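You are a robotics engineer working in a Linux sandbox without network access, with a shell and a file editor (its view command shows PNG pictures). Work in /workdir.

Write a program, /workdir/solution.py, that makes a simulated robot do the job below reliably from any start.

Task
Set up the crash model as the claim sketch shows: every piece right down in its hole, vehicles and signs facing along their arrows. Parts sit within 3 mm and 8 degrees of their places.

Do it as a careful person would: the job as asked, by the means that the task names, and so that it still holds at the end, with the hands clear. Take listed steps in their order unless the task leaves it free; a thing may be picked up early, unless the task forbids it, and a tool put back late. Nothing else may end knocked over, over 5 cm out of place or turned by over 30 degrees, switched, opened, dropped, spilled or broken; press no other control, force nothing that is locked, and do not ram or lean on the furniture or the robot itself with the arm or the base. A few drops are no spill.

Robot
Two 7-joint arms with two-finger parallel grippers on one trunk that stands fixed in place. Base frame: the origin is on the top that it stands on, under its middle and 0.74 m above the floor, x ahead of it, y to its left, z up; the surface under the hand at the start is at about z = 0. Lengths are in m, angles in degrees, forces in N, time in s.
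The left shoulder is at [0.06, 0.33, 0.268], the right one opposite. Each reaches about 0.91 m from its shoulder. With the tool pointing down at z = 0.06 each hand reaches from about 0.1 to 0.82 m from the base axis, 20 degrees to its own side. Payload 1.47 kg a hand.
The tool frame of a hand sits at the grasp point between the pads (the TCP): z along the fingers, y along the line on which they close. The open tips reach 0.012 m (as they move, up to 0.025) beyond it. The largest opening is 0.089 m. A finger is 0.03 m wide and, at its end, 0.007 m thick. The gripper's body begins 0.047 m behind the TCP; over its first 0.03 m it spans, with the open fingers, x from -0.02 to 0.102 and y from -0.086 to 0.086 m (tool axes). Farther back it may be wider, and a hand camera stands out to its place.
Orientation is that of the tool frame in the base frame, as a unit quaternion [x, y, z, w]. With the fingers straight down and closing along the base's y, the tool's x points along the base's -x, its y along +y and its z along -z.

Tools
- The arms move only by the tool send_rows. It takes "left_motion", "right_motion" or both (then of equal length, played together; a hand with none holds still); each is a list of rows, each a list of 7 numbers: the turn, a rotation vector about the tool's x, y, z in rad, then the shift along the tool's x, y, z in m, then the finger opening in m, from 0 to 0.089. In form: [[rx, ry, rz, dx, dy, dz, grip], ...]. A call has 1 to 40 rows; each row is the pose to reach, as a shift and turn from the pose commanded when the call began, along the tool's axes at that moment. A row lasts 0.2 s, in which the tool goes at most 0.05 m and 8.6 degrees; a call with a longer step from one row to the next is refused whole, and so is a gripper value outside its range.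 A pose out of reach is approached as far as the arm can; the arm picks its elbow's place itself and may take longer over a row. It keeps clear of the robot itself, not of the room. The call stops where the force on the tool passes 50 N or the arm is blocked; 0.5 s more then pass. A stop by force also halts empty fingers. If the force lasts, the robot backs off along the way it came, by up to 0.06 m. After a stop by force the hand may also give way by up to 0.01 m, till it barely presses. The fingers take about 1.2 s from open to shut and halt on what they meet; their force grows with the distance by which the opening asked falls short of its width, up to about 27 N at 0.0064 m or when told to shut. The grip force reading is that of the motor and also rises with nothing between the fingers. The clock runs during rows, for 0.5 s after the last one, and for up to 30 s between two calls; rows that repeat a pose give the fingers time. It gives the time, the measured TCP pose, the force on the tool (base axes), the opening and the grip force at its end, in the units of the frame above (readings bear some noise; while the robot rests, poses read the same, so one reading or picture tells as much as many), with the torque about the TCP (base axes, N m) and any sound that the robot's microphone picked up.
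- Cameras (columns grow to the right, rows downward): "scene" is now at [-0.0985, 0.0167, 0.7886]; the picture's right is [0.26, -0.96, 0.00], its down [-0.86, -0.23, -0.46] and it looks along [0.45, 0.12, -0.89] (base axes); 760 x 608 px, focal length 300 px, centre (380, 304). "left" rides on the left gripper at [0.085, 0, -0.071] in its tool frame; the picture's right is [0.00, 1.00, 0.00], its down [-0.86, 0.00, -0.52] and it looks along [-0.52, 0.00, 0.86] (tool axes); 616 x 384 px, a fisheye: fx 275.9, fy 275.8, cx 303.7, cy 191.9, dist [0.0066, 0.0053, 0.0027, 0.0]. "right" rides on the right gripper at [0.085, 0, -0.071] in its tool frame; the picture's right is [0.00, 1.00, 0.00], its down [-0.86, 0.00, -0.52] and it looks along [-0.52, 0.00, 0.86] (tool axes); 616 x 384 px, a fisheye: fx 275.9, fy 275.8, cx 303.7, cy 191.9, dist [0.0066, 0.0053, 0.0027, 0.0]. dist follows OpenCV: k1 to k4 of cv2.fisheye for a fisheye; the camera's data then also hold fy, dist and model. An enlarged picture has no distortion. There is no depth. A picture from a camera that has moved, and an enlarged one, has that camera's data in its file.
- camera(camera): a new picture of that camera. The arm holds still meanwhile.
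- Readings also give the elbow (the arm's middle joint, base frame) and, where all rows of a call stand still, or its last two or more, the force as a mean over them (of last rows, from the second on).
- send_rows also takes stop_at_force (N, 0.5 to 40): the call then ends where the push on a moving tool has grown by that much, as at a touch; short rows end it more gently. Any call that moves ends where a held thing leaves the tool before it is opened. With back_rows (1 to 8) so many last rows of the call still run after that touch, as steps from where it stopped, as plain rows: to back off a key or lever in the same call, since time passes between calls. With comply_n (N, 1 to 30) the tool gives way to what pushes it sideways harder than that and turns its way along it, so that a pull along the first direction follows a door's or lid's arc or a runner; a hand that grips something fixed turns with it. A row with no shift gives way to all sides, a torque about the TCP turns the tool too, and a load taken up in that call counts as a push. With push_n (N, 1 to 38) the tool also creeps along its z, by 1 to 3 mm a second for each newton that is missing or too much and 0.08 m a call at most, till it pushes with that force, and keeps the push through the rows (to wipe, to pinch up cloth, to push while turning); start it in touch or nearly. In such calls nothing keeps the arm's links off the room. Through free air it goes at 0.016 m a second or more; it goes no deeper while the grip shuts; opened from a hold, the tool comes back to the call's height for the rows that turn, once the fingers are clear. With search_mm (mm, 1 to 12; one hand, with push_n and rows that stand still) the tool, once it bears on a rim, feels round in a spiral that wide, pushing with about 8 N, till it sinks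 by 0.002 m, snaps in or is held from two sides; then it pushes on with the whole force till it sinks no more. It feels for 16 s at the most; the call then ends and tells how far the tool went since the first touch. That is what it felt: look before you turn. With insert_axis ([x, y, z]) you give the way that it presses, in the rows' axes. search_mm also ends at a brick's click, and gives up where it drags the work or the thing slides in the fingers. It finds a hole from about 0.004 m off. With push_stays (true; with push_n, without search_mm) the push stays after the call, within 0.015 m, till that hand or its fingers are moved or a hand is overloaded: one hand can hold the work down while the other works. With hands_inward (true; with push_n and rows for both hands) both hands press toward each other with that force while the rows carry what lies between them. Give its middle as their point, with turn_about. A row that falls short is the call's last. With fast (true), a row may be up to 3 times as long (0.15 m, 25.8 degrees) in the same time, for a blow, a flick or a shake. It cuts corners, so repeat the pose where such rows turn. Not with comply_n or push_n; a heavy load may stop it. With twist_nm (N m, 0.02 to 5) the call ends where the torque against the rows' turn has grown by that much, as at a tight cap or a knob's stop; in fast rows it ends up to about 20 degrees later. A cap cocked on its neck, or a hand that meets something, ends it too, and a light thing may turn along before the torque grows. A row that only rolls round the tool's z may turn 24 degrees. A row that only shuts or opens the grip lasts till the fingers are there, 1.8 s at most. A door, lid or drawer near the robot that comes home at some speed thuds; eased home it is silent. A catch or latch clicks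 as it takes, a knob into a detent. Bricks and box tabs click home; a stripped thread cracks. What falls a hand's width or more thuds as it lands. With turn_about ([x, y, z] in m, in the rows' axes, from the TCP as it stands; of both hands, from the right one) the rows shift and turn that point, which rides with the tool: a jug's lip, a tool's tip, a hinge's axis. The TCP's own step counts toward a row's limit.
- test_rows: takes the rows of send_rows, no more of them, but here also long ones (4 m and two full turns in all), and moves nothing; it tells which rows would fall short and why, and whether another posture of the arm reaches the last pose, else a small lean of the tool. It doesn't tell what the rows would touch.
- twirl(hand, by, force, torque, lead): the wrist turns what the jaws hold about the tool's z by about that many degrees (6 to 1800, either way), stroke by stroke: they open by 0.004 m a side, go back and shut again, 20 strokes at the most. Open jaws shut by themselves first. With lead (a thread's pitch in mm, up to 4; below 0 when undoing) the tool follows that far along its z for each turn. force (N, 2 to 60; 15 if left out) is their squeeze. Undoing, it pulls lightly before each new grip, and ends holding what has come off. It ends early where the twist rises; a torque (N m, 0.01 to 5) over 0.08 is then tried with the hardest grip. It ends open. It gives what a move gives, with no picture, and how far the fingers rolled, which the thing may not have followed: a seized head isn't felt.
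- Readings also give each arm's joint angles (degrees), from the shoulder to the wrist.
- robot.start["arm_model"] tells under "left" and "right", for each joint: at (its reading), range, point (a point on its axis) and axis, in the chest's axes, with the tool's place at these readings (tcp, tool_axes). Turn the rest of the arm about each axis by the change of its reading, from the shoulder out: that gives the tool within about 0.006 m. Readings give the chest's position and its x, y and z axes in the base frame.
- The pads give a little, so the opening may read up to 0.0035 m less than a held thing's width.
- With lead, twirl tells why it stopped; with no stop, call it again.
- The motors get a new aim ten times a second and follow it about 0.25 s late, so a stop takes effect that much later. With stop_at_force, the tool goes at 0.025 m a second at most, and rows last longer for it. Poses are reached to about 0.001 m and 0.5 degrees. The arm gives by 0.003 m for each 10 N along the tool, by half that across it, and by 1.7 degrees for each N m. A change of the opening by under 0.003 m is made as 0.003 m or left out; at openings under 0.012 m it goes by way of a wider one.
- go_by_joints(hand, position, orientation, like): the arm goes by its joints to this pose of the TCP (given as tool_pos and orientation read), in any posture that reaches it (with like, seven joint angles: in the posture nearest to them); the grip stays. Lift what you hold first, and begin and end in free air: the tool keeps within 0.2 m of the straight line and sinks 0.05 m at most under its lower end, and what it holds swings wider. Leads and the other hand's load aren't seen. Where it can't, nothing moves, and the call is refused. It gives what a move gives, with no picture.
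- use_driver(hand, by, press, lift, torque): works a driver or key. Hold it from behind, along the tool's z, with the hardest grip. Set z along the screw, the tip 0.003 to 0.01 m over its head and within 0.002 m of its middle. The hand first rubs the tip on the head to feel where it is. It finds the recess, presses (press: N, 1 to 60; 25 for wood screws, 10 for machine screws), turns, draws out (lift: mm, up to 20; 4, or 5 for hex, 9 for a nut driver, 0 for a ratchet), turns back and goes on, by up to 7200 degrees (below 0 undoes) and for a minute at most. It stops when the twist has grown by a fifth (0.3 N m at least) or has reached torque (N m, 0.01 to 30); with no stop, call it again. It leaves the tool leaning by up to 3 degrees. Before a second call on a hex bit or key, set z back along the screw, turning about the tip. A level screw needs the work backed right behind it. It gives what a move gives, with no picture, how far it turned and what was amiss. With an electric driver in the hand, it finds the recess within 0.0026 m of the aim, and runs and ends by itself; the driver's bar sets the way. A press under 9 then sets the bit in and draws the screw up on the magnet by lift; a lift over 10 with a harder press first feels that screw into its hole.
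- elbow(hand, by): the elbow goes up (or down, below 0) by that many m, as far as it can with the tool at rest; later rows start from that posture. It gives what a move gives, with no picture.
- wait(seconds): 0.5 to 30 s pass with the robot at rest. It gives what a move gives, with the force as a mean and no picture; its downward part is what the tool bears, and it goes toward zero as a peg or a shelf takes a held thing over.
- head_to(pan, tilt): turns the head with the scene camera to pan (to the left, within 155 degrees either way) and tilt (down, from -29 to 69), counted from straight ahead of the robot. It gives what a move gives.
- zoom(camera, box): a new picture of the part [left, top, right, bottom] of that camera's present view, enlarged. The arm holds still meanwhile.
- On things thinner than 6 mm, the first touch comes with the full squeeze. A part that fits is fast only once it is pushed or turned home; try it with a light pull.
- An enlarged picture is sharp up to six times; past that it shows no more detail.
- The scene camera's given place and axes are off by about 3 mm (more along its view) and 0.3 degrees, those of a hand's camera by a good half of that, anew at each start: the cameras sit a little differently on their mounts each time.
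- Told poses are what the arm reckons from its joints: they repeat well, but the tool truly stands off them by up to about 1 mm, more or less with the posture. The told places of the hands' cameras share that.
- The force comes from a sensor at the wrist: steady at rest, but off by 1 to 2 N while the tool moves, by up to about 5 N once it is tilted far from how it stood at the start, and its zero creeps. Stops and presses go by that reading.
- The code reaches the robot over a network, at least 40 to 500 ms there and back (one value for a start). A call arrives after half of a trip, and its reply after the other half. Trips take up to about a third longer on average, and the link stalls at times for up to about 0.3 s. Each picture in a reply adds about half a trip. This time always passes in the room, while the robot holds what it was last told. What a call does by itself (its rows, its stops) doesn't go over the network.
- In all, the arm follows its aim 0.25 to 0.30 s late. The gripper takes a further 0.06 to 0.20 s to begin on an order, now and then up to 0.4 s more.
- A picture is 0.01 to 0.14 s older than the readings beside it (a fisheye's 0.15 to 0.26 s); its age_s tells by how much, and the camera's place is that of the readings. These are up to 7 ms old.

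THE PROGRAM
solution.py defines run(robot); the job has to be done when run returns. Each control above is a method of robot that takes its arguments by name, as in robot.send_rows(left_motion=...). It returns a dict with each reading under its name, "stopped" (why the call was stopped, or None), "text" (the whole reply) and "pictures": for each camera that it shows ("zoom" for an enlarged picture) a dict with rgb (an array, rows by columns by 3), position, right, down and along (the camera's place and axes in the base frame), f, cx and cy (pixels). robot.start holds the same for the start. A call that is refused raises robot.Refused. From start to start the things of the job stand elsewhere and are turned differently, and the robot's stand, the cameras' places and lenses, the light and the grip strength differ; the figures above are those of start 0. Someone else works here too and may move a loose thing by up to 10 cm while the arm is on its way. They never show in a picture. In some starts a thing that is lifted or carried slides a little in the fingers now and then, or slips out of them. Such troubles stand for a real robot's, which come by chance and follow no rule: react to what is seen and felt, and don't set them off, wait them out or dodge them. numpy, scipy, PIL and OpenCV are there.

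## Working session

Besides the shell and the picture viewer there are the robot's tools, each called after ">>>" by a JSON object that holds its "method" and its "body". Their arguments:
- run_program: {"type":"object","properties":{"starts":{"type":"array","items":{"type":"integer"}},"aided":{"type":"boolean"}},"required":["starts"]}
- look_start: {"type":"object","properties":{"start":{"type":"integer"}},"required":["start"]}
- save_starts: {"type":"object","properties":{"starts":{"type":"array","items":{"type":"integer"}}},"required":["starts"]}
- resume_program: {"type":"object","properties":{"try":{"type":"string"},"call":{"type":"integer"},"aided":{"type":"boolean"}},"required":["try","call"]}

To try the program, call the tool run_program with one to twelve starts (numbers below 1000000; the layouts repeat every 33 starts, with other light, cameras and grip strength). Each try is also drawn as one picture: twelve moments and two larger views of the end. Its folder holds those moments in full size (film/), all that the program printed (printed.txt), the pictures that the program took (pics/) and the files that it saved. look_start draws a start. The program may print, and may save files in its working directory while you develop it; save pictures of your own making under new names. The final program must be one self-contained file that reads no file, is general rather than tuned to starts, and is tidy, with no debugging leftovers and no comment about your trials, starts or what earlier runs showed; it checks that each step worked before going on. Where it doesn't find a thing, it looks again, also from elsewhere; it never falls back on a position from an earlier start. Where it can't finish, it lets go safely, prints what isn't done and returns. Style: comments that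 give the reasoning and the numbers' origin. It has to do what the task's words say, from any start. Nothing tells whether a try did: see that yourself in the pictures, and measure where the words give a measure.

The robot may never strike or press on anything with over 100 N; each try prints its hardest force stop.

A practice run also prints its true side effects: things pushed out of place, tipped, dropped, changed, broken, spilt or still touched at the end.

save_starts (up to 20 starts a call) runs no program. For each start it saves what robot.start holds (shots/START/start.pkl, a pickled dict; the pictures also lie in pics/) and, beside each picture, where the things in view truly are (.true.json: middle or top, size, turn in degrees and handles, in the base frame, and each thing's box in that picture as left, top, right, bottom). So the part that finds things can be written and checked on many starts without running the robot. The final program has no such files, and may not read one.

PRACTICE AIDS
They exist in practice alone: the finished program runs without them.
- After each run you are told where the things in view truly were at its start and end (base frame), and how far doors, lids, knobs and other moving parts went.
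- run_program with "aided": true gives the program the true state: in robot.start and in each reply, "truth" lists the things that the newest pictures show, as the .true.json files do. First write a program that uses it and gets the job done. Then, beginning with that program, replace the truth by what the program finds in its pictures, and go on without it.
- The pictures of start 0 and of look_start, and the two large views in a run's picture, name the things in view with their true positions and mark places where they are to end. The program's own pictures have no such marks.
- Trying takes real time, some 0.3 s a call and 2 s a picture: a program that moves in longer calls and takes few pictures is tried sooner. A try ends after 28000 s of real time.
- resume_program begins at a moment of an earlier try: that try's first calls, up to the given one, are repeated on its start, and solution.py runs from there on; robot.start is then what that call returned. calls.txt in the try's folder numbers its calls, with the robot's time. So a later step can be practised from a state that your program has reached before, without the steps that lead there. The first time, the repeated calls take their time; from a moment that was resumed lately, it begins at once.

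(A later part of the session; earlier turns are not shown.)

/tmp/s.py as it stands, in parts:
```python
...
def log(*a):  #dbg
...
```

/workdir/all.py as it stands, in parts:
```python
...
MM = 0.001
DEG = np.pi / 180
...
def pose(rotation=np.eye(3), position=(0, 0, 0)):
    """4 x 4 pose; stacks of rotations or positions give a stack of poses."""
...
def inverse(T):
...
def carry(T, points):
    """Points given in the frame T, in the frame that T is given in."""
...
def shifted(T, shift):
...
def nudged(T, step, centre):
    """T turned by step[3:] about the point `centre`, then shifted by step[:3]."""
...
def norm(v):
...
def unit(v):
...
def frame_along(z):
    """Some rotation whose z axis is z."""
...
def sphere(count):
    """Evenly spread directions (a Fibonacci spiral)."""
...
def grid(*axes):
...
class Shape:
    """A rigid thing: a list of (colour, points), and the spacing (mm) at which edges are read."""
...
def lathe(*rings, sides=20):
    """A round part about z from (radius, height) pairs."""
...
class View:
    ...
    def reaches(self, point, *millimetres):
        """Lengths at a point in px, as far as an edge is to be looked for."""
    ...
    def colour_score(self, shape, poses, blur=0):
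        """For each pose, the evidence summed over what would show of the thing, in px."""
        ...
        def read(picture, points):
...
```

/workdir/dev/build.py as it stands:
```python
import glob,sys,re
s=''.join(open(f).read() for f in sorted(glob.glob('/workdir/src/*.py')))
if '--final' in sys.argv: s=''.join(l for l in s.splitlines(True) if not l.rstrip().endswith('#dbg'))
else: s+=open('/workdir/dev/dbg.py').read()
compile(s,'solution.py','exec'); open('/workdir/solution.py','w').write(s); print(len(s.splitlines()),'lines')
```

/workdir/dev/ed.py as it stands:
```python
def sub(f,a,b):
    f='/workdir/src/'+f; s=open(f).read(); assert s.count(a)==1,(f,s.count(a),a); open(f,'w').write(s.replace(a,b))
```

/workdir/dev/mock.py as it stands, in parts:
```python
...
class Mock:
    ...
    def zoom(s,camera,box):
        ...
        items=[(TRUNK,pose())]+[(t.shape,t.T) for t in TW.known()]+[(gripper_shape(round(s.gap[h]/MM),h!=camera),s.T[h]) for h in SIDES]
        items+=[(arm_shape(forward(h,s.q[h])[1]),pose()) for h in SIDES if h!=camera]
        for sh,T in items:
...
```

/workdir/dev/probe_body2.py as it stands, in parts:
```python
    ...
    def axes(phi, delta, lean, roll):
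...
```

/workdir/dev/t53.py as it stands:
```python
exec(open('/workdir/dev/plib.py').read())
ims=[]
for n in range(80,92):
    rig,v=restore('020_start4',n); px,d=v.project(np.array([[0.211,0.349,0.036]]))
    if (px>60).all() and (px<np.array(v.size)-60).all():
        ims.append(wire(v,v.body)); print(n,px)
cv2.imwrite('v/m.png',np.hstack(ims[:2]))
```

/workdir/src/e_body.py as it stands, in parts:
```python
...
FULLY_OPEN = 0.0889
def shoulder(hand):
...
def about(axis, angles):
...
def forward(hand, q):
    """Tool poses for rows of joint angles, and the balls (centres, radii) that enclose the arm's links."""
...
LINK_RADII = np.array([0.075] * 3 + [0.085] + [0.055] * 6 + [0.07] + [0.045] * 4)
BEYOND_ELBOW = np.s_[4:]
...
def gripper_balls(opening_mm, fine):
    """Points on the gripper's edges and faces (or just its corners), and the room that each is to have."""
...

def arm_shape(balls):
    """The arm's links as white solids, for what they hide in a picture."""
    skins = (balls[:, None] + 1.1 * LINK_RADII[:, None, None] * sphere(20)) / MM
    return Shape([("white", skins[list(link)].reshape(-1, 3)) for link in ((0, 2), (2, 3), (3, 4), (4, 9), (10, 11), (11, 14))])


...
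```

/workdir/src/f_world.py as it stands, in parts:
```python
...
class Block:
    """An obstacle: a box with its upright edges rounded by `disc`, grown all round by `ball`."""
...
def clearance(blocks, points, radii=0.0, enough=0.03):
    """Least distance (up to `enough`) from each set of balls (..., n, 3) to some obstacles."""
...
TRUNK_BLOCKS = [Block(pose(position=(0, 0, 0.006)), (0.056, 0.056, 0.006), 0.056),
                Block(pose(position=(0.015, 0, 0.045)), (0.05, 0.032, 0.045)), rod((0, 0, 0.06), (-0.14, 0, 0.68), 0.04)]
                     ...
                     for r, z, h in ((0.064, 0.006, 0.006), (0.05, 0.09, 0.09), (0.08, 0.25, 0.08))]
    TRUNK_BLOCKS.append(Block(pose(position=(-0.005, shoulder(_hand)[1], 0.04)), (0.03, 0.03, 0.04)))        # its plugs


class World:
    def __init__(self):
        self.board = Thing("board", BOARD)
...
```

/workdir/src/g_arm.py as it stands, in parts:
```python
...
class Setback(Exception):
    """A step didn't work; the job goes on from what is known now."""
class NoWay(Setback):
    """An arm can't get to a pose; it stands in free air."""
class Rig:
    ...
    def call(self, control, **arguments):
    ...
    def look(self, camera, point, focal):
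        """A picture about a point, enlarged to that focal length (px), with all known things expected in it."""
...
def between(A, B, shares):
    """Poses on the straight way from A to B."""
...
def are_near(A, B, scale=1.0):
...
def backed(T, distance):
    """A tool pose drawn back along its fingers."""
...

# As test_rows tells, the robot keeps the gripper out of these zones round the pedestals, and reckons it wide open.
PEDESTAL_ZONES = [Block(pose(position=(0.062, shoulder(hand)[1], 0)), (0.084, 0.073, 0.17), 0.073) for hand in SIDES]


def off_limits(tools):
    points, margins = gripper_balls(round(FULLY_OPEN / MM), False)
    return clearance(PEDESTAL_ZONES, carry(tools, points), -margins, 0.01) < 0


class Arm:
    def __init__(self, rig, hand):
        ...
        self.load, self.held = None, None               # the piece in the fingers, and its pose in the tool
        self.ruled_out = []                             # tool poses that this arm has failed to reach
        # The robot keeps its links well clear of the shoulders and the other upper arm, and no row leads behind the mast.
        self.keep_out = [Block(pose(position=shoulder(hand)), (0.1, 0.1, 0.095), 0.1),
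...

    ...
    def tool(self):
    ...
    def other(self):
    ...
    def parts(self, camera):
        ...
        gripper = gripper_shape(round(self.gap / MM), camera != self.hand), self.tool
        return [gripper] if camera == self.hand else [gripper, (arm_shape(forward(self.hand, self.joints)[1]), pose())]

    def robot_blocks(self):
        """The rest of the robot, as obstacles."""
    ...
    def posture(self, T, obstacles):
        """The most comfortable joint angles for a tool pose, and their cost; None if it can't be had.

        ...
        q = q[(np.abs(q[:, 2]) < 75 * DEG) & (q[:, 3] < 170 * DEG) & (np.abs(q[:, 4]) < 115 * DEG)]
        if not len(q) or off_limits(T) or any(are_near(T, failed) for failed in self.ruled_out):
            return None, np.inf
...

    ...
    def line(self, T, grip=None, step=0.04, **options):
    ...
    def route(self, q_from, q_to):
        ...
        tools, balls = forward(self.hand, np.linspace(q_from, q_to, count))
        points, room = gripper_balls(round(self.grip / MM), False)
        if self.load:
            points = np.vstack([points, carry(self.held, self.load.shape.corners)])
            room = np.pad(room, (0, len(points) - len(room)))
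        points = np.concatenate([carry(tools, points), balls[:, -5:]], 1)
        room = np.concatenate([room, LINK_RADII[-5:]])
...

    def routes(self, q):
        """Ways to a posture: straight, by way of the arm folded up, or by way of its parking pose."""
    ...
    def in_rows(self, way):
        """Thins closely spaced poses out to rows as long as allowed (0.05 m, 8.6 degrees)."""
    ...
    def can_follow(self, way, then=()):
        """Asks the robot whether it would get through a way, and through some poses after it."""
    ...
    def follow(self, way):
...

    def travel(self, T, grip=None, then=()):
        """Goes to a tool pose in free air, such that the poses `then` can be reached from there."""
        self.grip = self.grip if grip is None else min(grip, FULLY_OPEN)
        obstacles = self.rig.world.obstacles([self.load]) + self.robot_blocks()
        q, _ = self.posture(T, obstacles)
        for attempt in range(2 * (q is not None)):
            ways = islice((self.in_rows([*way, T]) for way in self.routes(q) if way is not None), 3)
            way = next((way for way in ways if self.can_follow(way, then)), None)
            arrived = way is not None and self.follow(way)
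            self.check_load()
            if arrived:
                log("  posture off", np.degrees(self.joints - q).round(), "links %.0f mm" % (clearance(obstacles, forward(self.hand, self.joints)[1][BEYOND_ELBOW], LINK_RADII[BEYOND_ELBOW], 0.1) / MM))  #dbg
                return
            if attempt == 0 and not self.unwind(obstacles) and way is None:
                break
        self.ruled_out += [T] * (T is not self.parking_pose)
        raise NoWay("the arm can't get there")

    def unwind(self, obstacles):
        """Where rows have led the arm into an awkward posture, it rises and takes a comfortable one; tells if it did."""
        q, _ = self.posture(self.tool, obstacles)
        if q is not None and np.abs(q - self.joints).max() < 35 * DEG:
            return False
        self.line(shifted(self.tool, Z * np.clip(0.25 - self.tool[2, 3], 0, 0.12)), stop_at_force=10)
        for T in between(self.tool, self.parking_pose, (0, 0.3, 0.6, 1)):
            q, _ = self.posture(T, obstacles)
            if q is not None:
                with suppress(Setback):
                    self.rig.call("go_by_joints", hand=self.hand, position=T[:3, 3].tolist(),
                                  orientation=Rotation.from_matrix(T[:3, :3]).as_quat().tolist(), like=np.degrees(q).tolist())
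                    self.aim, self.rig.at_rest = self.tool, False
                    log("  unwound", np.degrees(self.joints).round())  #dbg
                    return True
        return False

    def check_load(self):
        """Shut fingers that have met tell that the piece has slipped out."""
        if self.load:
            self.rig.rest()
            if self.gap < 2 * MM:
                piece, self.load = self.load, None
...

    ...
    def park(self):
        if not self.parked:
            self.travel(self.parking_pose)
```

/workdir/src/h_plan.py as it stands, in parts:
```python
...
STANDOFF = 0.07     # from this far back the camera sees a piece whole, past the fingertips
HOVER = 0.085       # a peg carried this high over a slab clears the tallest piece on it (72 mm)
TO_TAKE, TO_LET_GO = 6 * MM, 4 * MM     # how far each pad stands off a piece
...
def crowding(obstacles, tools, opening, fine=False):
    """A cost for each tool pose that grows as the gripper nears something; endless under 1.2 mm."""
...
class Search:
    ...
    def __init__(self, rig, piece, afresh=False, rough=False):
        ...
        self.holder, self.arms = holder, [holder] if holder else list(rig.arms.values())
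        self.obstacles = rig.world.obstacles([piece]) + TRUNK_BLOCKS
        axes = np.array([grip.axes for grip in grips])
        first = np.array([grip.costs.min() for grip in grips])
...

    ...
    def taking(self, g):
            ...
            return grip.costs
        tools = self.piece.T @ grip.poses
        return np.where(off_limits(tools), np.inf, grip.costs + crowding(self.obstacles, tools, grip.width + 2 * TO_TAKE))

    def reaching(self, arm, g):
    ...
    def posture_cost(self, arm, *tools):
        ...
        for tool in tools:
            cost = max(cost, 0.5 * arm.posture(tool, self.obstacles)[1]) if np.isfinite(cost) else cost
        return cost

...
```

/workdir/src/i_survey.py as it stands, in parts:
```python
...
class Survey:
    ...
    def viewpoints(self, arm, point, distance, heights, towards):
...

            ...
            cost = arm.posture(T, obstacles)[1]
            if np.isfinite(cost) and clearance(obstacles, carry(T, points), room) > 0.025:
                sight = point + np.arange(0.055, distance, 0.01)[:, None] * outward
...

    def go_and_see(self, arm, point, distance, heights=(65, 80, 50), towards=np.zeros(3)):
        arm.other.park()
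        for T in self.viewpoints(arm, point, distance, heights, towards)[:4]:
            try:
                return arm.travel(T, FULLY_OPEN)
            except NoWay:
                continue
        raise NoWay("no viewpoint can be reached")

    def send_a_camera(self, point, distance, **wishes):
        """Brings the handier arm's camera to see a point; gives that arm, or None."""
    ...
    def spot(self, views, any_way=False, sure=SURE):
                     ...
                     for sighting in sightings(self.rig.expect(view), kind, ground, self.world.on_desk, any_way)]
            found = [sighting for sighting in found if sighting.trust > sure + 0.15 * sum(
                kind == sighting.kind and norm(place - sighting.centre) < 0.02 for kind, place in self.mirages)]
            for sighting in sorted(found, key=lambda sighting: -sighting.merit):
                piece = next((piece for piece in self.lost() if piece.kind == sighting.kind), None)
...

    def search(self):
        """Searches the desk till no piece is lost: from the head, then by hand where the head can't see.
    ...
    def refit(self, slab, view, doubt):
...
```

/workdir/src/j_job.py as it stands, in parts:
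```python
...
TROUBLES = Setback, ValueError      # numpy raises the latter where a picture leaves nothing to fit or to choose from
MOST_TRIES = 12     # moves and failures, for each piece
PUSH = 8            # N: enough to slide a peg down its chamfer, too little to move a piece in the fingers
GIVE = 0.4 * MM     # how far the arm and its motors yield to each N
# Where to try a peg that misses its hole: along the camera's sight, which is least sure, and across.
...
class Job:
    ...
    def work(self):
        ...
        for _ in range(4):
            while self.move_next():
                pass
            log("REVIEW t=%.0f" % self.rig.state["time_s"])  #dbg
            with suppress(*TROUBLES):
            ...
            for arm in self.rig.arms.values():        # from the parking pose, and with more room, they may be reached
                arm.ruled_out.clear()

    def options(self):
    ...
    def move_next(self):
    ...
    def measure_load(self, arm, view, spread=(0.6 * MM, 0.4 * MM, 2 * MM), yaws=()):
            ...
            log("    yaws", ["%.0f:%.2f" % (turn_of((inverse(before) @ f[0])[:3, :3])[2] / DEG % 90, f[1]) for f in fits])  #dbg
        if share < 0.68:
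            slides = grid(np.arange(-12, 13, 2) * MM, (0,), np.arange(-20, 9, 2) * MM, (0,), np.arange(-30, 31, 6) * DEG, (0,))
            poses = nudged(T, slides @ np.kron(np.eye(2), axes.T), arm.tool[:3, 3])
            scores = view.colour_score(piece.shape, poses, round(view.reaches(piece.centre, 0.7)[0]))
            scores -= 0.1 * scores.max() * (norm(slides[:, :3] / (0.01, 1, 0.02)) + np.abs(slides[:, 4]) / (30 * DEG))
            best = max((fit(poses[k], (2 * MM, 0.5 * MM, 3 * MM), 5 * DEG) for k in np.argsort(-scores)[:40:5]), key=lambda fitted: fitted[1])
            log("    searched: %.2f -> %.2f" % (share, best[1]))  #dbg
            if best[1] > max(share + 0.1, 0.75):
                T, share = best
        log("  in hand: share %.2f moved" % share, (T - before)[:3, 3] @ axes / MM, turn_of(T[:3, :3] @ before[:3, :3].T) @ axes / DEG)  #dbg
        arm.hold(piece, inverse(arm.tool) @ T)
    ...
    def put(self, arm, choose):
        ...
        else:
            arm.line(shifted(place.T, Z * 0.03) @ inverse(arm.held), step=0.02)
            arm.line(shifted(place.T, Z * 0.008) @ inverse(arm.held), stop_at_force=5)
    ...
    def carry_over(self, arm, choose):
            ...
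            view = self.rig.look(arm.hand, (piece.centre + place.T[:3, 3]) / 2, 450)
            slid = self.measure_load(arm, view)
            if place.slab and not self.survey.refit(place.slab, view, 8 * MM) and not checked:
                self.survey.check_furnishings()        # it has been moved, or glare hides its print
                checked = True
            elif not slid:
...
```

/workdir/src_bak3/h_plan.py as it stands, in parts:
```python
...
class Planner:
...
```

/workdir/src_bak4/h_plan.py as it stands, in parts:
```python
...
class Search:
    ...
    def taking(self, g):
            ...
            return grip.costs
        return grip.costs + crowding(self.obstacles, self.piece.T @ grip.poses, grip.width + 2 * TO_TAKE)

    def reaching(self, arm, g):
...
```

```bash
cd /workdir; cp -r src src_bak5; cat > dev/e1.py <<'EOF'
exec(open('/workdir/dev/ed.py').read())
# pedestal zones
sub('g_arm.py','''# As test_rows tells, the robot keeps the gripper out of these zones round the pedestals, and reckons it wide open.
PEDESTAL_ZONES = [Block(pose(position=(0.062, shoulder(hand)[1], 0)), (0.084, 0.073, 0.17), 0.073) for hand in SIDES]


def off_limits(tools):
    points, margins = gripper_balls(round(FULLY_OPEN / MM), False)
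    return clearance(PEDESTAL_ZONES, carry(tools, points), -margins, 0.01) < 0


''','')
sub('f_world.py','''        # its plugs
''','''        # its plugs
# As test_rows tells, the robot keeps its grippers out of a ball and a column at each pedestal.
KEPT_FREE = [Block(pose(position=(x, shoulder(hand)[1], 0.058)), (0, 0, height), ball=0.071)
             for hand in SIDES for x, height in ((0.077, 0), (0.06, 0.11))]
''')
sub('g_arm.py','''        if not len(q) or off_limits(T) or any(are_near(T, failed) for failed in self.ruled_out):''',
'''        if not len(q) or self.stuck or any(are_near(T, failed) for failed in self.ruled_out):''')
sub('g_arm.py','''        self.ruled_out = []                             # tool poses that this arm has failed to reach
''','''        self.hold_is_known = False                      # whether a picture has borne that pose out
        self.ruled_out, self.stuck = [], False          # tool poses that it has failed to reach; the parking pose too
''')
sub('g_arm.py','''        return [gripper] if camera == self.hand else [gripper, (arm_shape(forward(self.hand, self.joints)[1]), pose())]
''','''        return [gripper] if camera == self.hand else [gripper, (arm_shape(self.hand, self.joints), pose())]

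    def skin(self):
        """Corners of the gripper and of its load in the tool's frame, and the room that each is to have."""
        points, room = gripper_balls(round(self.grip / MM), False)
        if self.load:
            points = np.vstack([points, carry(self.held, self.load.shape.corners)])
        return points, np.pad(room, (0, len(points) - len(room)))
''')
sub('g_arm.py','''        points, room = gripper_balls(round(self.grip / MM), False)
        if self.load:
            points = np.vstack([points, carry(self.held, self.load.shape.corners)])
            room = np.pad(room, (0, len(points) - len(room)))
        points = np.concatenate(''','''        points, room = self.skin()
        points = np.concatenate(''')
s=open('/workdir/src/g_arm.py').read()
a=s.index('    def travel('); b=s.index('    def check_load(')
s=s[:a]+'''    def travel(self, T, grip=None, then=()):
        """Goes to a tool pose in free air, such that the poses `then` can be reached from there."""
        self.grip = self.grip if grip is None else min(grip, FULLY_OPEN)
        obstacles = self.rig.world.obstacles([self.load]) + self.robot_blocks()
        q, _ = self.posture(T, obstacles)
        # test_rows reckons with the fingers as they are now, so beside a pedestal `then` is tested on arrival.
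        late = len(then) and not self.load and clearance(KEPT_FREE, carry(then[0], self.skin()[0]), enough=0.05) < 0.05
        for attempt in range(2 * (q is not None)):
            ways = islice((self.in_rows([*way, T]) for way in self.routes(q) if way is not None), 3)
            way = next((way for way in ways if self.can_follow(way, () if late else then)), None)
            arrived = way is not None and self.follow(way)
            self.check_load()
            if arrived:
                log("  posture off", np.degrees(self.joints - q).round(), "links %.0f mm" % (clearance(obstacles, forward(self.hand, self.joints)[1][BEYOND_ELBOW], LINK_RADII[BEYOND_ELBOW], 0.1) / MM))  #dbg
                if not late or self.can_follow(np.array(then)):
                    return
                break
            if attempt == 0 and not self.unwind(obstacles) and way is None:
                break
        self.ruled_out += [T] * (T is not self.parking_pose)
        raise NoWay("the arm can't get there")

    def rise(self):
        """Goes up by 8 cm, or else as far aslant, by the first free way; tells whether there was one.

        What bars the way is a pedestal or the arm's own links, so ways that lead off from its shoulder come first.
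        """
        outward = unit((self.aim[:3, 3] - shoulder(self.hand)) * (1, 1, 0))
        sides = about(Z, np.radians([0, 45, -45, 90, -90, 135, -135, 180])) @ outward
        obstacles, points = self.rig.world.obstacles([self.load]), self.skin()[0]
        for direction in unit(np.vstack([Z, sides + Z, sides + 0.3 * Z])):
            way = shifted(self.aim, np.outer(np.arange(9) * 0.01, direction))
            room = clearance(obstacles, carry(way, points), enough=5 * MM)
            if room.min() > room[0] - MM and self.can_follow(way[2::2]):
                log("  rise", direction)  #dbg
                return self.line(way[-1], stop_at_force=10)
        return False

    def unwind(self, obstacles):
        """Gets out of a tight spot or an awkward posture that rows have led into; tells whether the arm moved."""
        before = self.joints
        for _ in range(3):
            if self.tool[2, 3] > 0.2 or not self.rise():
                break
        for T in between(self.tool, self.parking_pose, (0, 0.3, 0.6, 1)):
            q, _ = self.posture(T, obstacles)
            if q is None or self.tool[2, 3] < 0.15:        # going by joints, the tool may sink by 5 cm
                continue
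            if np.abs(q - self.joints).max() > 35 * DEG:
                with suppress(Setback):
                    self.rig.call("go_by_joints", hand=self.hand, position=T[:3, 3].tolist(),
                                  orientation=Rotation.from_matrix(T[:3, :3]).as_quat().tolist(), like=np.degrees(q).tolist())
                    self.aim, self.rig.at_rest = self.tool, False
                    log("  unwound", np.degrees(self.joints).round(), np.degrees(q).round())  #dbg
            if np.abs(q - self.joints).max() <= 35 * DEG:
                break
        return np.abs(self.joints - before).max() > 3 * DEG

'''+s[b:]
s=s.replace('''        if not self.parked:
            self.travel(self.parking_pose)''','''        """An arm that can't get there stays out of the job for a while, and the other works round it."""
        try:
            if not self.parked:
                self.travel(self.parking_pose)
        except NoWay:
            self.stuck = True
            log("  STUCK", self.hand)  #dbg''')
open('/workdir/src/g_arm.py','w').write(s)
sub('e_body.py','''def arm_shape(balls):
    """The arm's links as white solids, for what they hide in a picture."""
    skins = (balls[:, None] + 1.1 * LINK_RADII[:, None, None] * sphere(20)) / MM
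    return Shape([("white", skins[list(link)].reshape(-1, 3)) for link in ((0, 2), (2, 3), (3, 4), (4, 9), (10, 11), (11, 14))])
''','''def arm_shape(hand, q):
    """The arm's links and its shoulder's housing as white solids, for what they hide in a picture."""
    skins = (forward(hand, q)[1][:, None] + 1.1 * LINK_RADII[:, None, None] * sphere(20)) / MM
    links = [skins[list(link)].reshape(-1, 3) for link in ((0, 2), (2, 3), (3, 4), (4, 9), (10, 11), (11, 14))]
    housing = lathe((62, -120), (62, 120), sides=10) @ frame_along(about(Z, -SIDES[hand] * q[0]) @ Y).T + shoulder(hand) / MM
    return Shape([("white", points) for points in (*links, housing)])
''')
sub('h_plan.py','''        self.obstacles = rig.world.obstacles([piece]) + TRUNK_BLOCKS
''','''        self.for_links = rig.world.obstacles([piece]) + TRUNK_BLOCKS
        self.obstacles = self.for_links + KEPT_FREE
''')
sub('h_plan.py','''        tools = self.piece.T @ grip.poses
        return np.where(off_limits(tools), np.inf, grip.costs + crowding(self.obstacles, tools, grip.width + 2 * TO_TAKE))
''','''        return grip.costs + crowding(self.obstacles, self.piece.T @ grip.poses, grip.width + 2 * TO_TAKE)
''')
sub('h_plan.py','arm.posture(tool, self.obstacles)','arm.posture(tool, self.for_links)')
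sub('i_survey.py','''clearance(obstacles, carry(T, points), room) > 0.025:''','''clearance(obstacles + KEPT_FREE, carry(T, points), room) > 0.025:''')
sub('i_survey.py','''            found = [sighting for sighting in found if sighting.trust > sure + 0.15 * sum(
                kind == sighting.kind and norm(place - sighting.centre) < 0.02 for kind, place in self.mirages)]
''','''            found = [sighting for sighting in found if sighting.trust > sure + self.mistrust(sighting)]
''')
sub('i_survey.py','''    def search(self):''','''    def mistrust(self, sighting):
        """Where a close look has shown no such piece, a sighting has to be surer, above all one from the distant head."""
        reach, weight = (0.04, 0.3) if sighting.view.name == "scene" else (0.02, 0.1)
        return weight * sum(kind == sighting.kind and norm(place - sighting.centre) < reach for kind, place in self.mirages)

    def search(self):''')
# job
sub('j_job.py','''MOST_TRIES = 12     # moves and failures, for each piece
''','''MOST_TRIES = 12     # moves and failures, for each piece
MOST_FAILURES = 40  # in the whole job
''')
sub('j_job.py','''            while self.move_next():
                pass
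''','''            while sum(piece.failures for piece in self.world.pieces) < MOST_FAILURES and self.move_next():
                pass
''')
sub('j_job.py','''                arm.ruled_out.clear()
''','''                arm.ruled_out, arm.stuck = [], False
''')
sub('j_job.py','''            try:
                arm.other.park()
                arm.travel(backed(tool, STANDOFF), plan.width + 2 * TO_TAKE, then=[tool, shifted(tool, Z * 0.045)])
            except NoWay:
                log("  no way")  #dbg
                arm = None
''','''            arm.other.park()
            try:
                arm.travel(backed(tool, STANDOFF), plan.width + 2 * TO_TAKE, then=[tool, shifted(tool, Z * 0.045)])
            except NoWay:
                log("  no way")  #dbg
                if attempt > 1:        # it may be the arm's present place that is at fault
                    arm.park()
                arm = None
''')
sub('j_job.py','''            try:
                arm.other.park()
                arm.travel(shifted(tool, Z * HOVER)''','''            arm.other.park()
            try:
                arm.travel(shifted(tool, Z * HOVER)''')
sub('j_job.py','''        if share < 0.68:
            slides = grid(np.arange(-12, 13, 2) * MM, (0,), np.arange(-20, 9, 2) * MM, (0,), np.arange(-30, 31, 6) * DEG, (0,))
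            poses = nudged(T, slides @ np.kron(np.eye(2), axes.T), arm.tool[:3, 3])
            scores = view.colour_score(piece.shape, poses, round(view.reaches(piece.centre, 0.7)[0]))
            scores -= 0.1 * scores.max() * (norm(slides[:, :3] / (0.01, 1, 0.02)) + np.abs(slides[:, 4]) / (30 * DEG))
            best = max((fit(poses[k], (2 * MM, 0.5 * MM, 3 * MM), 5 * DEG) for k in np.argsort(-scores)[:40:5]), key=lambda fitted: fitted[1])
            log("    searched: %.2f -> %.2f" % (share, best[1]))  #dbg
            if best[1] > max(share + 0.1, 0.75):
                T, share = best
''','''        for poor, sweep in ((0.68, 30), (0.55, 90)):        # the poorer the fit, the farther it may have swung between the pads
            if share < poor:
                pitches = np.arange(-sweep, sweep + 1, 6) * DEG
                slides = grid(np.arange(-12, 13, 2) * MM, (0,), np.arange(-20, 9, 2) * MM, (0,), pitches, (0,))
                poses = nudged(T, slides @ np.kron(np.eye(2), axes.T), carry(arm.tool, Z * 8 * MM))
                scores = view.colour_score(piece.shape, poses, round(view.reaches(piece.centre, 0.7)[0]))
                scores -= 0.1 * scores.max() * (norm(slides[:, :3] / (0.01, 1, 0.02)) + np.abs(slides[:, 4]) / (sweep * DEG))
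                fits = [fit(poses[k], (2 * MM, 0.5 * MM, 3 * MM), 5 * DEG) for k in np.argsort(-scores)[:40:5]]
                best = max(fits, key=lambda fitted: fitted[1])
                log("    searched %d: %.2f -> %.2f" % (sweep, share, best[1]))  #dbg
                if best[1] > max(share + 0.1, poor + 0.07):
                    T, share = best
        arm.hold_is_known = share > 0.45
''')
sub('j_job.py','''            slid = self.measure_load(arm, view)
            if place.slab and not''','''            slid = self.measure_load(arm, view)
            if place.slab and not arm.hold_is_known and piece.failures < 3:
                raise Setback(f"it doesn't show how the {piece.kind} is held")
            if place.slab and not''')
sub('j_job.py','''            self.measure_load(arm, view)
            if not self.survey.refit(place.slab, view, 3 * MM)''','''            if self.measure_load(arm, view):        # it has slid, so the gripper may no longer have room
                arm.line(shifted(arm.aim, Z * 0.04), step=0.02)
                if not Search(self.rig, piece).best([place]):
                    break
                arm.line(over(0.05), stop_at_force=6)
                arm.line(over(12 * MM), stop_at_force=6)
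                view = self.rig.look(arm.hand, piece.T[:3, 3], 650)
                self.measure_load(arm, view)
            if not self.survey.refit(place.slab, view, 3 * MM)''')
sub('j_job.py','''arm.line(shifted(place.T, Z * 0.03) @ inverse(arm.held), step=0.02)''','''arm.line(shifted(place.T, Z * 0.045) @ inverse(arm.held), step=0.02)''')
EOF
python dev/e1.py; sed -i 's/arm_shape(forward(h,s.q\[h\])\[1\])/arm_shape(h,s.q[h])/' dev/mock.py; grep -n "arm_shape\|off_limits" dev/*.py | grep -v solution_ | cut -c1-160; python dev/build.py; grep -n "slid\|in hand" runs/020_start*/log.txt | awk -F'moved' '{print $0}' | python3 -c "
import sys,re
for l in sys.stdin:
    m=re.findall(r'\[([^\]]*)\]',l)
    if len(m)<3: continue
    d=[float(x) for x in m[1].split()]; r=[float(x) for x in m[2].split()]
    if sum(x*x for x in d)**.5>3 or abs(r[1])>5: print(l.strip()[:150])
"
```

```text
dev/e1.py:7:def off_limits(tools):
dev/e1.py:19:sub('g_arm.py','''        if not len(q) or off_limits(T) or any(are_near(T, failed) for failed in self.ruled_out):''',
dev/e1.py:25:sub('g_arm.py','''        return [gripper] if camera == self.hand else [gripper, (arm_shape(forward(self.hand, self.joints)[1]), pose())]
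dev/e1.py:26:''','''        return [gripper] if camera == self.hand else [gripper, (arm_shape(self.hand, self.joints), pose())]
dev/e1.py:111:sub('e_body.py','''def arm_shape(balls):
dev/e1.py:115:''','''def arm_shape(hand, q):
dev/e1.py:127:        return np.where(off_limits(tools), np.inf, grip.costs + crowding(self.obstacles, tools, grip.width + 2 * TO_TAKE))
dev/mock.py:105:        items+=[(arm_shape(h,s.q[h]),pose()) for h in SIDES if h!=camera]
dev/t44.py:10:        c=crowding(s.obstacles,tools,grip.width+2*TO_TAKE); o=off_limits(tools)
dev/t46.py:14:        if off_limits(T): ch='o'
dev/t47.py:10:    print(yaw,lean,'off',off_limits(T),'x',ax[:,0].round(2),'z',ax[:,2].round(2))
dev/t49.py:13:            if off_limits(T): ch='o'
dev/t5.py:12:        q=np.radians(st[h+'_joint angles']); T,b=forward(h,q); print(T[:3,3],st[h+'_tool_pos']); it+=[(arm_shape(b),pose()),(gripper_shape(89,True)
2661 lines
runs/020_start0/log.txt:466:[127]   in hand: share 0.95 moved [ 2.5   0.17 -6.85] [0.59 1.23 0.02]
runs/020_start28/log.txt:285:[124]   in hand: share 0.79 moved [ 0.28  0.04 -3.66] [ 0.22 -1.23 -0.06]
runs/020_start28/log.txt:663:[188]   in hand: share 0.92 moved [-0.04 -0.86 -0.16] [ 0.25 90.43  0.42]
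runs/020_start30/log.txt:211:[85]   in hand: share 0.89 moved [ 6.24  0.32 -7.52] [ -0.64 -42.91  -0.36]
runs/020_start4/log.txt:704:[232]   in hand: share 0.77 moved [10.37 -0.33 -2.38] [ -0.21 -27.25   0.21]
runs/020_start4/log.txt:834:[263]   in hand: share 0.82 moved [ 0.21 -1.04 -4.41] [-0.03  0.62  0.71]
runs/020_start4/log.txt:868:[269]   in hand: share 0.84 moved [ 2.09  0.41 -2.17] [-0.66 -1.51  0.71]
```

```bash
cd /workdir; cat > dev/e2.py <<'EOF'
exec(open('/workdir/dev/ed.py').read())
sub('j_job.py','''            if self.measure_load(arm, view):        # it has slid, so the gripper may no longer have room
                arm.line(shifted(arm.aim, Z * 0.04), step=0.02)
                if not Search(self.rig, piece).best([place]):
                    break
                arm.line(over(0.05), stop_at_force=6)
                arm.line(over(12 * MM), stop_at_force=6)
                view = self.rig.look(arm.hand, piece.T[:3, 3], 650)
                self.measure_load(arm, view)
''','''            if self.measure_load(arm, view) and not Search(self.rig, piece).best([place]):
                break        # it has slid so that the gripper would meet something
''')
EOF
python dev/e2.py; python dev/build.py
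sed -i "s/if off_limits(T): ch='o'/if not np.isfinite(crowding(KEPT_FREE,T[None],grip.width+12*MM))[0]: ch='o'/" dev/t49.py
export OMP_NUM_THREADS=1; python dev/t49.py; python dev/t53.py
```

```text
2655 lines
020_start4 [[ 0.73 -0.57 -0.37  0.17]
 [ 0.62  0.79  0.02  0.31]
 [ 0.28 -0.25  0.93  0.01]
 [ 0.    0.    0.    1.  ]] [0.167 0.308 0.016]
   car [167. 308.  16.]
   van [221. 362.  35.]
   bus [187. 497.  14.]
   stop sign [337. 311.  46.]
  holders [array([ 281., -243.,   18.]), array([302., 369.,  18.])]
  pitch  -80 flip -1 {'o': (46, 0.9), 'c': (94, 5.0)}
  pitch  -80 flip  1 {'o': (46, 0.9), 'c': (94, 5.0)}
  pitch  -70 flip -1 {'o': (44, 0.6), 'c': (120, 5.0)}
  pitch  -70 flip  1 {'o': (48, 0.6), 'c': (116, 5.0)}
  pitch  -60 flip -1 {'o': (48, 0.5), 'c': (143, 1.5)}
  pitch  -60 flip  1 {'o': (156, 0.5), 'c': (35, 5.0)}
  pitch  -50 flip -1 {'o': (70, 0.4), 'c': (134, 5.0)}
  pitch  -50 flip  1 {'o': (204, 0.4)}
  pitch  -40 flip -1 {'o': (109, 0.4), 'c': (86, 5.0), 'p': (7, 5.2)}
  pitch  -40 flip  1 {'o': (202, 0.4)}
  pitch  -30 flip -1 {'o': (166, 0.5), 'c': (37, 5.0)}
  pitch  -30 flip  1 {'o': (203, 0.5)}
  pitch  -20 flip -1 {'o': (189, 0.6)}
  pitch  -20 flip  1 {'o': (189, 0.6)}
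  pitch  -10 flip -1 {'o': (176, 0.5)}
  pitch  -10 flip  1 {'o': (176, 0.5)}
  pitch    0 flip -1 {'o': (187, 0.5)}
  pitch    0 flip  1 {'o': (187, 0.5)}
  pitch   10 flip -1 {'o': (167, 0.5)}
  pitch   10 flip  1 {'o': (167, 0.5)}
  pitch   20 flip -1 {'o': (182, 0.6)}
  pitch   20 flip  1 {'o': (182, 0.6)}
  pitch   30 flip -1 {'o': (197, 0.5)}
  pitch   30 flip  1 {'o': (197, 0.5)}
  pitch   40 flip -1 {'o': (194, 0.4)}
  pitch   40 flip  1 {'o': (194, 0.4)}
  pitch   50 flip -1 {'o': (196, 0.4)}
  pitch   50 flip  1 {'o': (196, 0.4)}
020_start30 [[ 0.1  -0.99  0.    0.14]
 [ 0.99  0.1  -0.    0.28]
 [ 0.    0.    1.    0.01]
 [ 0.    0.    0.    1.  ]] [0.143 0.276 0.016]
   car [143. 276.  16.]
   bus [166. 436.  14.]
  holders [array([ 341., -296.,   18.]), array([339., 334.,  18.])]
  pitch  -60 flip -1 {'o': (191, 0.5)}
  pitch  -60 flip  1 {'o': (191, 0.5)}
  pitch  -50 flip -1 {'o': (204, 0.4)}
  pitch  -50 flip  1 {'o': (204, 0.4)}
  pitch  -40 flip -1 {'o': (202, 0.4)}
  pitch  -40 flip  1 {'o': (202, 0.4)}
  pitch  -30 flip -1 {'o': (203, 0.5)}
  pitch  -30 flip  1 {'o': (203, 0.5)}
  pitch  -20 flip -1 {'o': (189, 0.6)}
  pitch  -20 flip  1 {'o': (189, 0.6)}
  pitch  -10 flip -1 {'o': (176, 0.5)}
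  pitch  -10 flip  1 {'o': (176, 0.5)}
  pitch    0 flip -1 {'o': (187, 0.5)}
  pitch    0 flip  1 {'o': (187, 0.5)}
  pitch   10 flip -1 {'o': (167, 0.5)}
  pitch   10 flip  1 {'o': (166, 0.5), 'p': (1, 9.2)}
  pitch   20 flip -1 {'o': (182, 0.6)}
  pitch   20 flip  1 {'o': (147, 0.6), 'p': (4, 5.1), '.': (14, 5.1), 'c': (17, 5.0)}
  pitch   30 flip -1 {'o': (197, 0.5)}
  pitch   30 flip  1 {'o': (117, 0.5), 'p': (9, 5.0), '.': (11, 5.1), 'c': (58, 5.0), 'R': (2, 6.3)}
  pitch   40 flip -1 {'o': (163, 0.4), 'p': (6, 5.2), 'c': (25, 5.0)}
  pitch   40 flip  1 {'o': (98, 0.4), 'p': (11, 5.0), 'c': (79, 5.0), 'B': (6, 5.2)}
  pitch   50 flip -1 {'o': (108, 0.4), 'p': (4, 5.0), 'R': (2, 5.1), 'c': (81, 5.0), 'B': (1, 5.1)}
  pitch   50 flip  1 {'o': (108, 0.4), 'c': (88, 5.0)}
  pitch   60 flip -1 {'o': (115, 0.5), 'p': (3, 5.0), 'B': (1, 5.0), 'c': (65, 5.0)}
  pitch   60 flip  1 {'o': (115, 0.5), 'c': (69, 5.0)}
86 [[ 94.202 304.855]]
87 [[615.943 385.472]]
```

View /workdir/v/m.png

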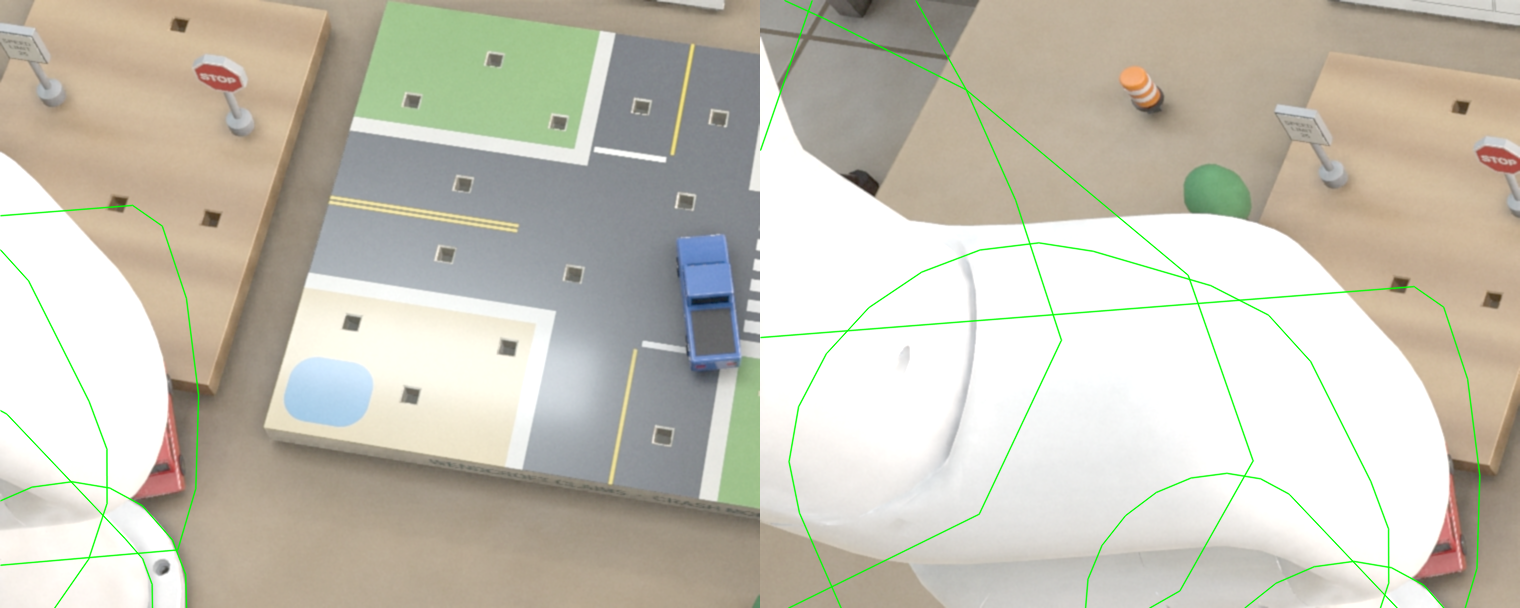

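```bash
cd /workdir; export OMP_NUM_THREADS=1; (python dev/simplan.py 0 3 4 8 9 12 23 > v/sp1.txt 2>&1 &  python dev/simplan.py 24 25 26 28 30 32 > v/sp2.txt 2>&1; wait); cat v/sp1.txt v/sp2.txt | cut -c1-900
```

```text
Still running in the background as job /tmp/bash_jobs.1000/6adfefc98af1 (pid 8508).
```

```bash
cd /workdir; cat > dev/e3.py <<'EOF'
exec(open('/workdir/dev/ed.py').read())
sub('e_body.py','''    housing = lathe((62, -120), (62, 120), sides=10) @ frame_along(about(Z, -SIDES[hand] * q[0]) @ Y).T + shoulder(hand) / MM
    return Shape([("white", points) for points in (*links, housing)])
''','''    drum = lathe((60, -115), (60, 115), sides=10) @ frame_along(about(Z, -SIDES[hand] * q[0]) @ Y).T
    housing = np.vstack([shoulder(hand) / MM + drum, skins[0].mean(0) + 0.8 * drum])
    return Shape([("white", points) for points in (*links, housing)])
''')
EOF
python dev/e3.py; python dev/build.py; export OMP_NUM_THREADS=1; python dev/t53.py; cat v/sp1.txt v/sp2.txt | cut -c1-900
```

```text
2656 lines
86 [[ 94.202 304.855]]
87 [[615.943 385.472]]
w_0 15 moves ok 51s
w_3 18 moves ok 53s [no car] (108) pickup up 1.00 left w24 tip [-8.  0. 24.] lean -30/-30 cost 4.5 -> OWN; (94) car up 1.00 right w60 tip [9. 3. 5.] lean -30/-30 cost 11.2 -> ROUGH; (199) van up -0.10 right w72 tip [ 0. -1. 18.] lean -36/60 cost 14.3 -> OWN;
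w_4 17 moves ok 21s [no car] (99) car up 0.93 right w54 tip [-2.  5.  8.] lean -30/-30 cost 11.2 -> ROUGH;
w_8 15 moves ok 12s (94) car up 1.00 left w68 tip [ 0.  2. 10.] lean -40/-40 cost 14.1 -> OWN;
w_9 16 moves ok 11s (110) van up -0.10 right w39 tip [ 5. -1. 11.] lean -40/-40 cost 10.6 -> flat [ 0.  -1.  -0.1]; (414) van up -0.10 right w72 tip [ 0. -2. 11.] lean 56/-40 cost 12.3 -> OWN;
w_12 17 moves ok 18s (82) barrel up 1.00 left w15 tip [-3. -2.  8.] lean -35/-35 cost 9.6 -> OWN; (462) tree up -0.82 right w32 tip [-6.  3. 48.] lean 25/-48 cost 12.3 -> flat [-1.  0.  0.];
w_23 16 moves ok 36s (98) car up 1.00 left w68 tip [ 0. -4. 12.] lean 50/50 cost 14.7 -> OWN;
w_24 20 moves ok 82s (382) pickup up -0.12 right w74 tip [ 0.  1. 15.] lean -37/60 cost 13.5 -> OWN; (103) barrel up 1.00 left w15 tip [ -3. -10.  12.] lean -35/-35 cost 5.2 -> OWN;
w_25 16 moves ok 15s [no tree] (100) tree up 0.34 left w39 tip [ 2.  5. 40.] lean -40/-40 cost 11.5 -> ROUGH;
w_26 17 moves ok 28s (108) bus up 0.96 right w24 tip [ 4.  0. 31.] lean -33/-50 cost 7.7 -> hole; (95) barrel up 1.00 right w15 tip [-2. -2. 10.] lean -30/-30 cost 5.7 -> OWN; (238) school sign up -0.07 left w5 tip [-5.  0. 17.] lean -44/50 cost 16.0 -> OWN;
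w_28 18 moves ok 32s (103) car up 1.00 left w68 tip [ 0.  4. 12.] lean 50/50 cost 13.4 -> OWN; [no barrel]
```

View /workdir/v/m.png

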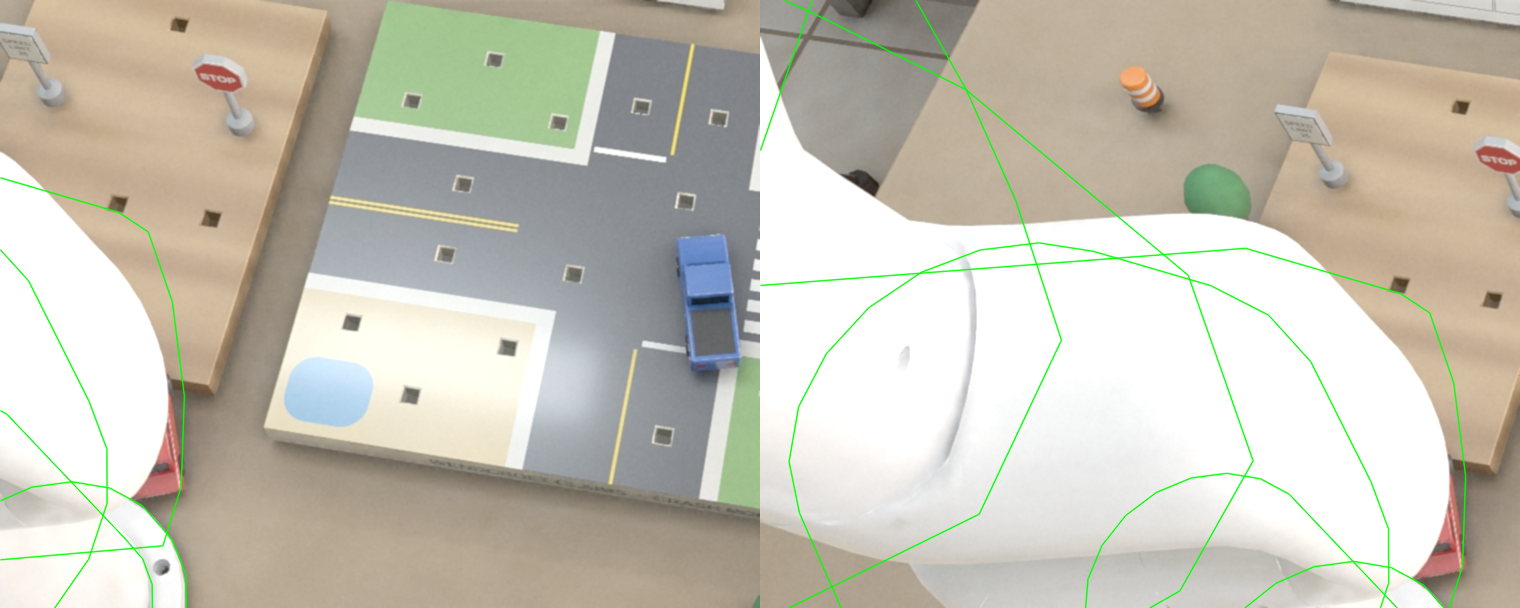

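```bash
cd /workdir; sed -i 's/skins\[0\].mean(0) + 0.8 \* drum/skins[:2].mean((0, 1)) + 0.8 * drum/' src/e_body.py; python dev/build.py; cat v/sp2.txt | tail -2 | cut -c1-700; grep -A3 "gripped True gap 6[5-9]" runs/0{19,20}_start*/log.txt | grep -v picture | cut -c1-170; grep "MOVE car\|replan car" runs/0{19,20}_start*/log.txt | grep w68 | cut -c1-170 | head -20; sed -n 1,60p src/b_shapes.py
```

```text
2656 lines
w_26 17 moves ok 28s (108) bus up 0.96 right w24 tip [ 4.  0. 31.] lean -33/-50 cost 7.7 -> hole; (95) barrel up 1.00 right w15 tip [-2. -2. 10.] lean -30/-30 cost 5.7 -> OWN; (238) school sign up -0.07 left w5 tip [-5.  0. 17.] lean -44/50 cost 16.0 -> OWN;
w_28 18 moves ok 32s (103) car up 1.00 left w68 tip [ 0.  4. 12.] lean 50/50 cost 13.4 -> OWN; [no barrel]
runs/020_start0/log.txt:[79]   gripped True gap 68.0 of 68.0 off [-0.88 -0.16 -0.38]
runs/020_start0/log.txt-[79]   in hand: share 0.89 moved [ 0.53  0.36 -0.01] [0.34 0.18 0.04]
runs/020_start0/log.txt-[79]       truth: err [-0.3 -0.4 -0.3] yaw 0 tilt 0/0 z 0.061
--
runs/020_start30/log.txt:[84]   gripped True gap 67.9 of 68.0 off [ 1.31 -0.12  1.12]
runs/020_start30/log.txt-[84]     searched: 0.13 -> 0.49
runs/020_start30/log.txt-[84]   in hand: share 0.13 moved [ 0.7  -0.13 -0.02] [ 0.13 -0.2  -0.4 ]
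runs/020_start0/log.txt:[78] MOVE car up 1.00 right w68 tip [ 0. -4.  5.] lean -10/-10 cost 5.3 -> OWN t=159
runs/020_start0/log.txt:[79]   replan car up 1.00 right w68 tip [ 0. -4.  5.] lean -10/-10 cost 3.8 -> OWN
runs/020_start28/log.txt:[93] MOVE car up 1.00 left w68 tip [ 0. 18. 14.] lean 50/50 cost 13.3 -> OWN t=177
runs/020_start30/log.txt:[82] MOVE car up 1.00 right w68 tip [ 0.  2. 16.] lean 60/60 cost 12.9 -> hole t=165
runs/020_start30/log.txt:[83]   replan car up 1.00 left w68 tip [ 0.  2. 16.] lean 60/60 cost 14.7 -> hole
runs/020_start30/log.txt:[84]   replan car up 1.00 left w68 tip [ 0. -1. 15.] lean 60/60 cost 13.7 -> hole


# ---------------------------------------------------------------- the things of the job

# Colours as the cameras show them on a well lit face.
COLOURS = {
    "red": (165, 32, 35), "blue": (32, 62, 140), "white": (200, 200, 197), "yellow": (195, 160, 25),
    "orange": (205, 92, 25), "pink": (200, 45, 125), "green": (45, 112, 52), "brown": (85, 55, 33),
    "cream": (205, 195, 140), "grey": (128, 130, 135), "peg": (62, 63, 67), "black": (28, 28, 30),
    "wood": (184, 143, 98), "desk": (122, 106, 83), "road": (76, 79, 82), "lawn": (105, 142, 84),
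    "paving": (165, 165, 156), "sand": (200, 188, 150), "brick": (150, 70, 54), "pond": (100, 150, 195),
    "paper": (195, 195, 190), "pale road": (135, 137, 142), "pale lawn": (145, 180, 135),
    "pale sand": (195, 183, 158), "pale paving": (180, 181, 180),
}
COLOUR_INDEX = {name: index for index, name in enumerate(COLOURS)}
UNKNOWN = len(COLOURS)

# All sizes are measured from close pictures. A piece's origin is where its peg's axis meets the
# board when it is right down; z is up. Vehicles point along x and signs face along x.
PEG_LENGTH = 9 * MM


def peg(top=0.0):
    return "peg", np.vstack([box((-4, 4), (-4, 4), (-7.6, top)), box((-2.8, 2.8), (-2.8, 2.8), (-9,))])


def vehicle(colour, length, waist, cabin, roof, pillars, extra=()):
    """`cabin`: x of its rear and front at the waist, then at the roof. `pillars`: x between side windows."""
    end = length / 2
    rear, front, roof_rear, roof_front = cabin
    body = [(-end, 3), (end, 3), (end, waist - 3.2), (end - 7.1, waist), (-end, waist)]
    house = [(rear, waist), (front, waist), (roof_front, roof), (roof_rear, roof)]
    parts = [peg(3), (colour, bevelled(prism(body, (-13, 13)), 0.9)),
             (colour, bevelled(prism(house, (-12.05, 12.05)), 0.9)), *extra]
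    sill, lintel = waist + 2.15, roof - 2.25

    def wall(z):
        return np.interp(z, (waist, roof), (rear, roof_rear)), np.interp(z, (waist, roof), (front, roof_front))

    for which, out in ((0, -0.2), (1, 0.2)):        # rear window and windscreen
        glass = [(wall(z)[which] + k * out, z) for z in (waist + 1.3, lintel) for k in (1, -1)]
        parts.append(("black", prism(glass, (-10, 10))))
    low, high = ([wall(z)[0] + 2, *pillars, wall(z)[1] - 1.9] for z in (sill, lintel))
    for k in range(len(pillars) + 1):
        pane = [(low[k] + 0.95, sill), (low[k + 1] - 0.95, sill), (high[k + 1] - 0.95, lintel), (high[k] + 0.95, lintel)]
        parts.append(("black", prism(pane, (-12.2, 12.2))))
    for x, side in product((-0.31 * length, 0.31 * length), (1, -1)):
        for shade, radius, ys in (("black", 5.46, (9.75, 13.8)), ("grey", 3, (13.5, 14.1))):
            disc = lathe((radius, side * ys[0]), (radius, side * ys[1]), sides=14)
            parts.append((shade, disc[:, [0, 2, 1]] + (x, 0, 5.45)))
    for side in (1, -1):
        parts.append(("cream", box((end - 1, end + 0.4), (side * 5.6, side * 10.7), (waist - 7.3, waist - 4.5))))
    return Shape(parts)


def post(colour, height, *parts):
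    return Shape([peg(), (colour, lathe((6.9, 0), (6.9, 8.1), (2.3, 10.4))), (colour, lathe((2.3, 10.3), (2.3, height))),
                  *parts])

grep: runs/019_start*/log.txt: No such file or directory
grep: runs/019_start*/log.txt: No such file or directory
```

```bash
cd /workdir; ps aux | grep simplan | head; cat v/sp2.txt | tail -2 | cut -c1-700; which py-spy
```

```text
agent     8583  0.0  0.0   4320  2696 ?        S    23:42   0:00 grep simplan
w_26 17 moves ok 28s (108) bus up 0.96 right w24 tip [ 4.  0. 31.] lean -33/-50 cost 7.7 -> hole; (95) barrel up 1.00 right w15 tip [-2. -2. 10.] lean -30/-30 cost 5.7 -> OWN; (238) school sign up -0.07 left w5 tip [-5.  0. 17.] lean -44/50 cost 16.0 -> OWN;
w_28 18 moves ok 32s (103) car up 1.00 left w68 tip [ 0.  4. 12.] lean 50/50 cost 13.4 -> OWN; [no barrel]which: no py-spy in (/usr/local/sbin:/usr/local/bin:/usr/sbin:/usr/bin:/sbin:/bin)
```

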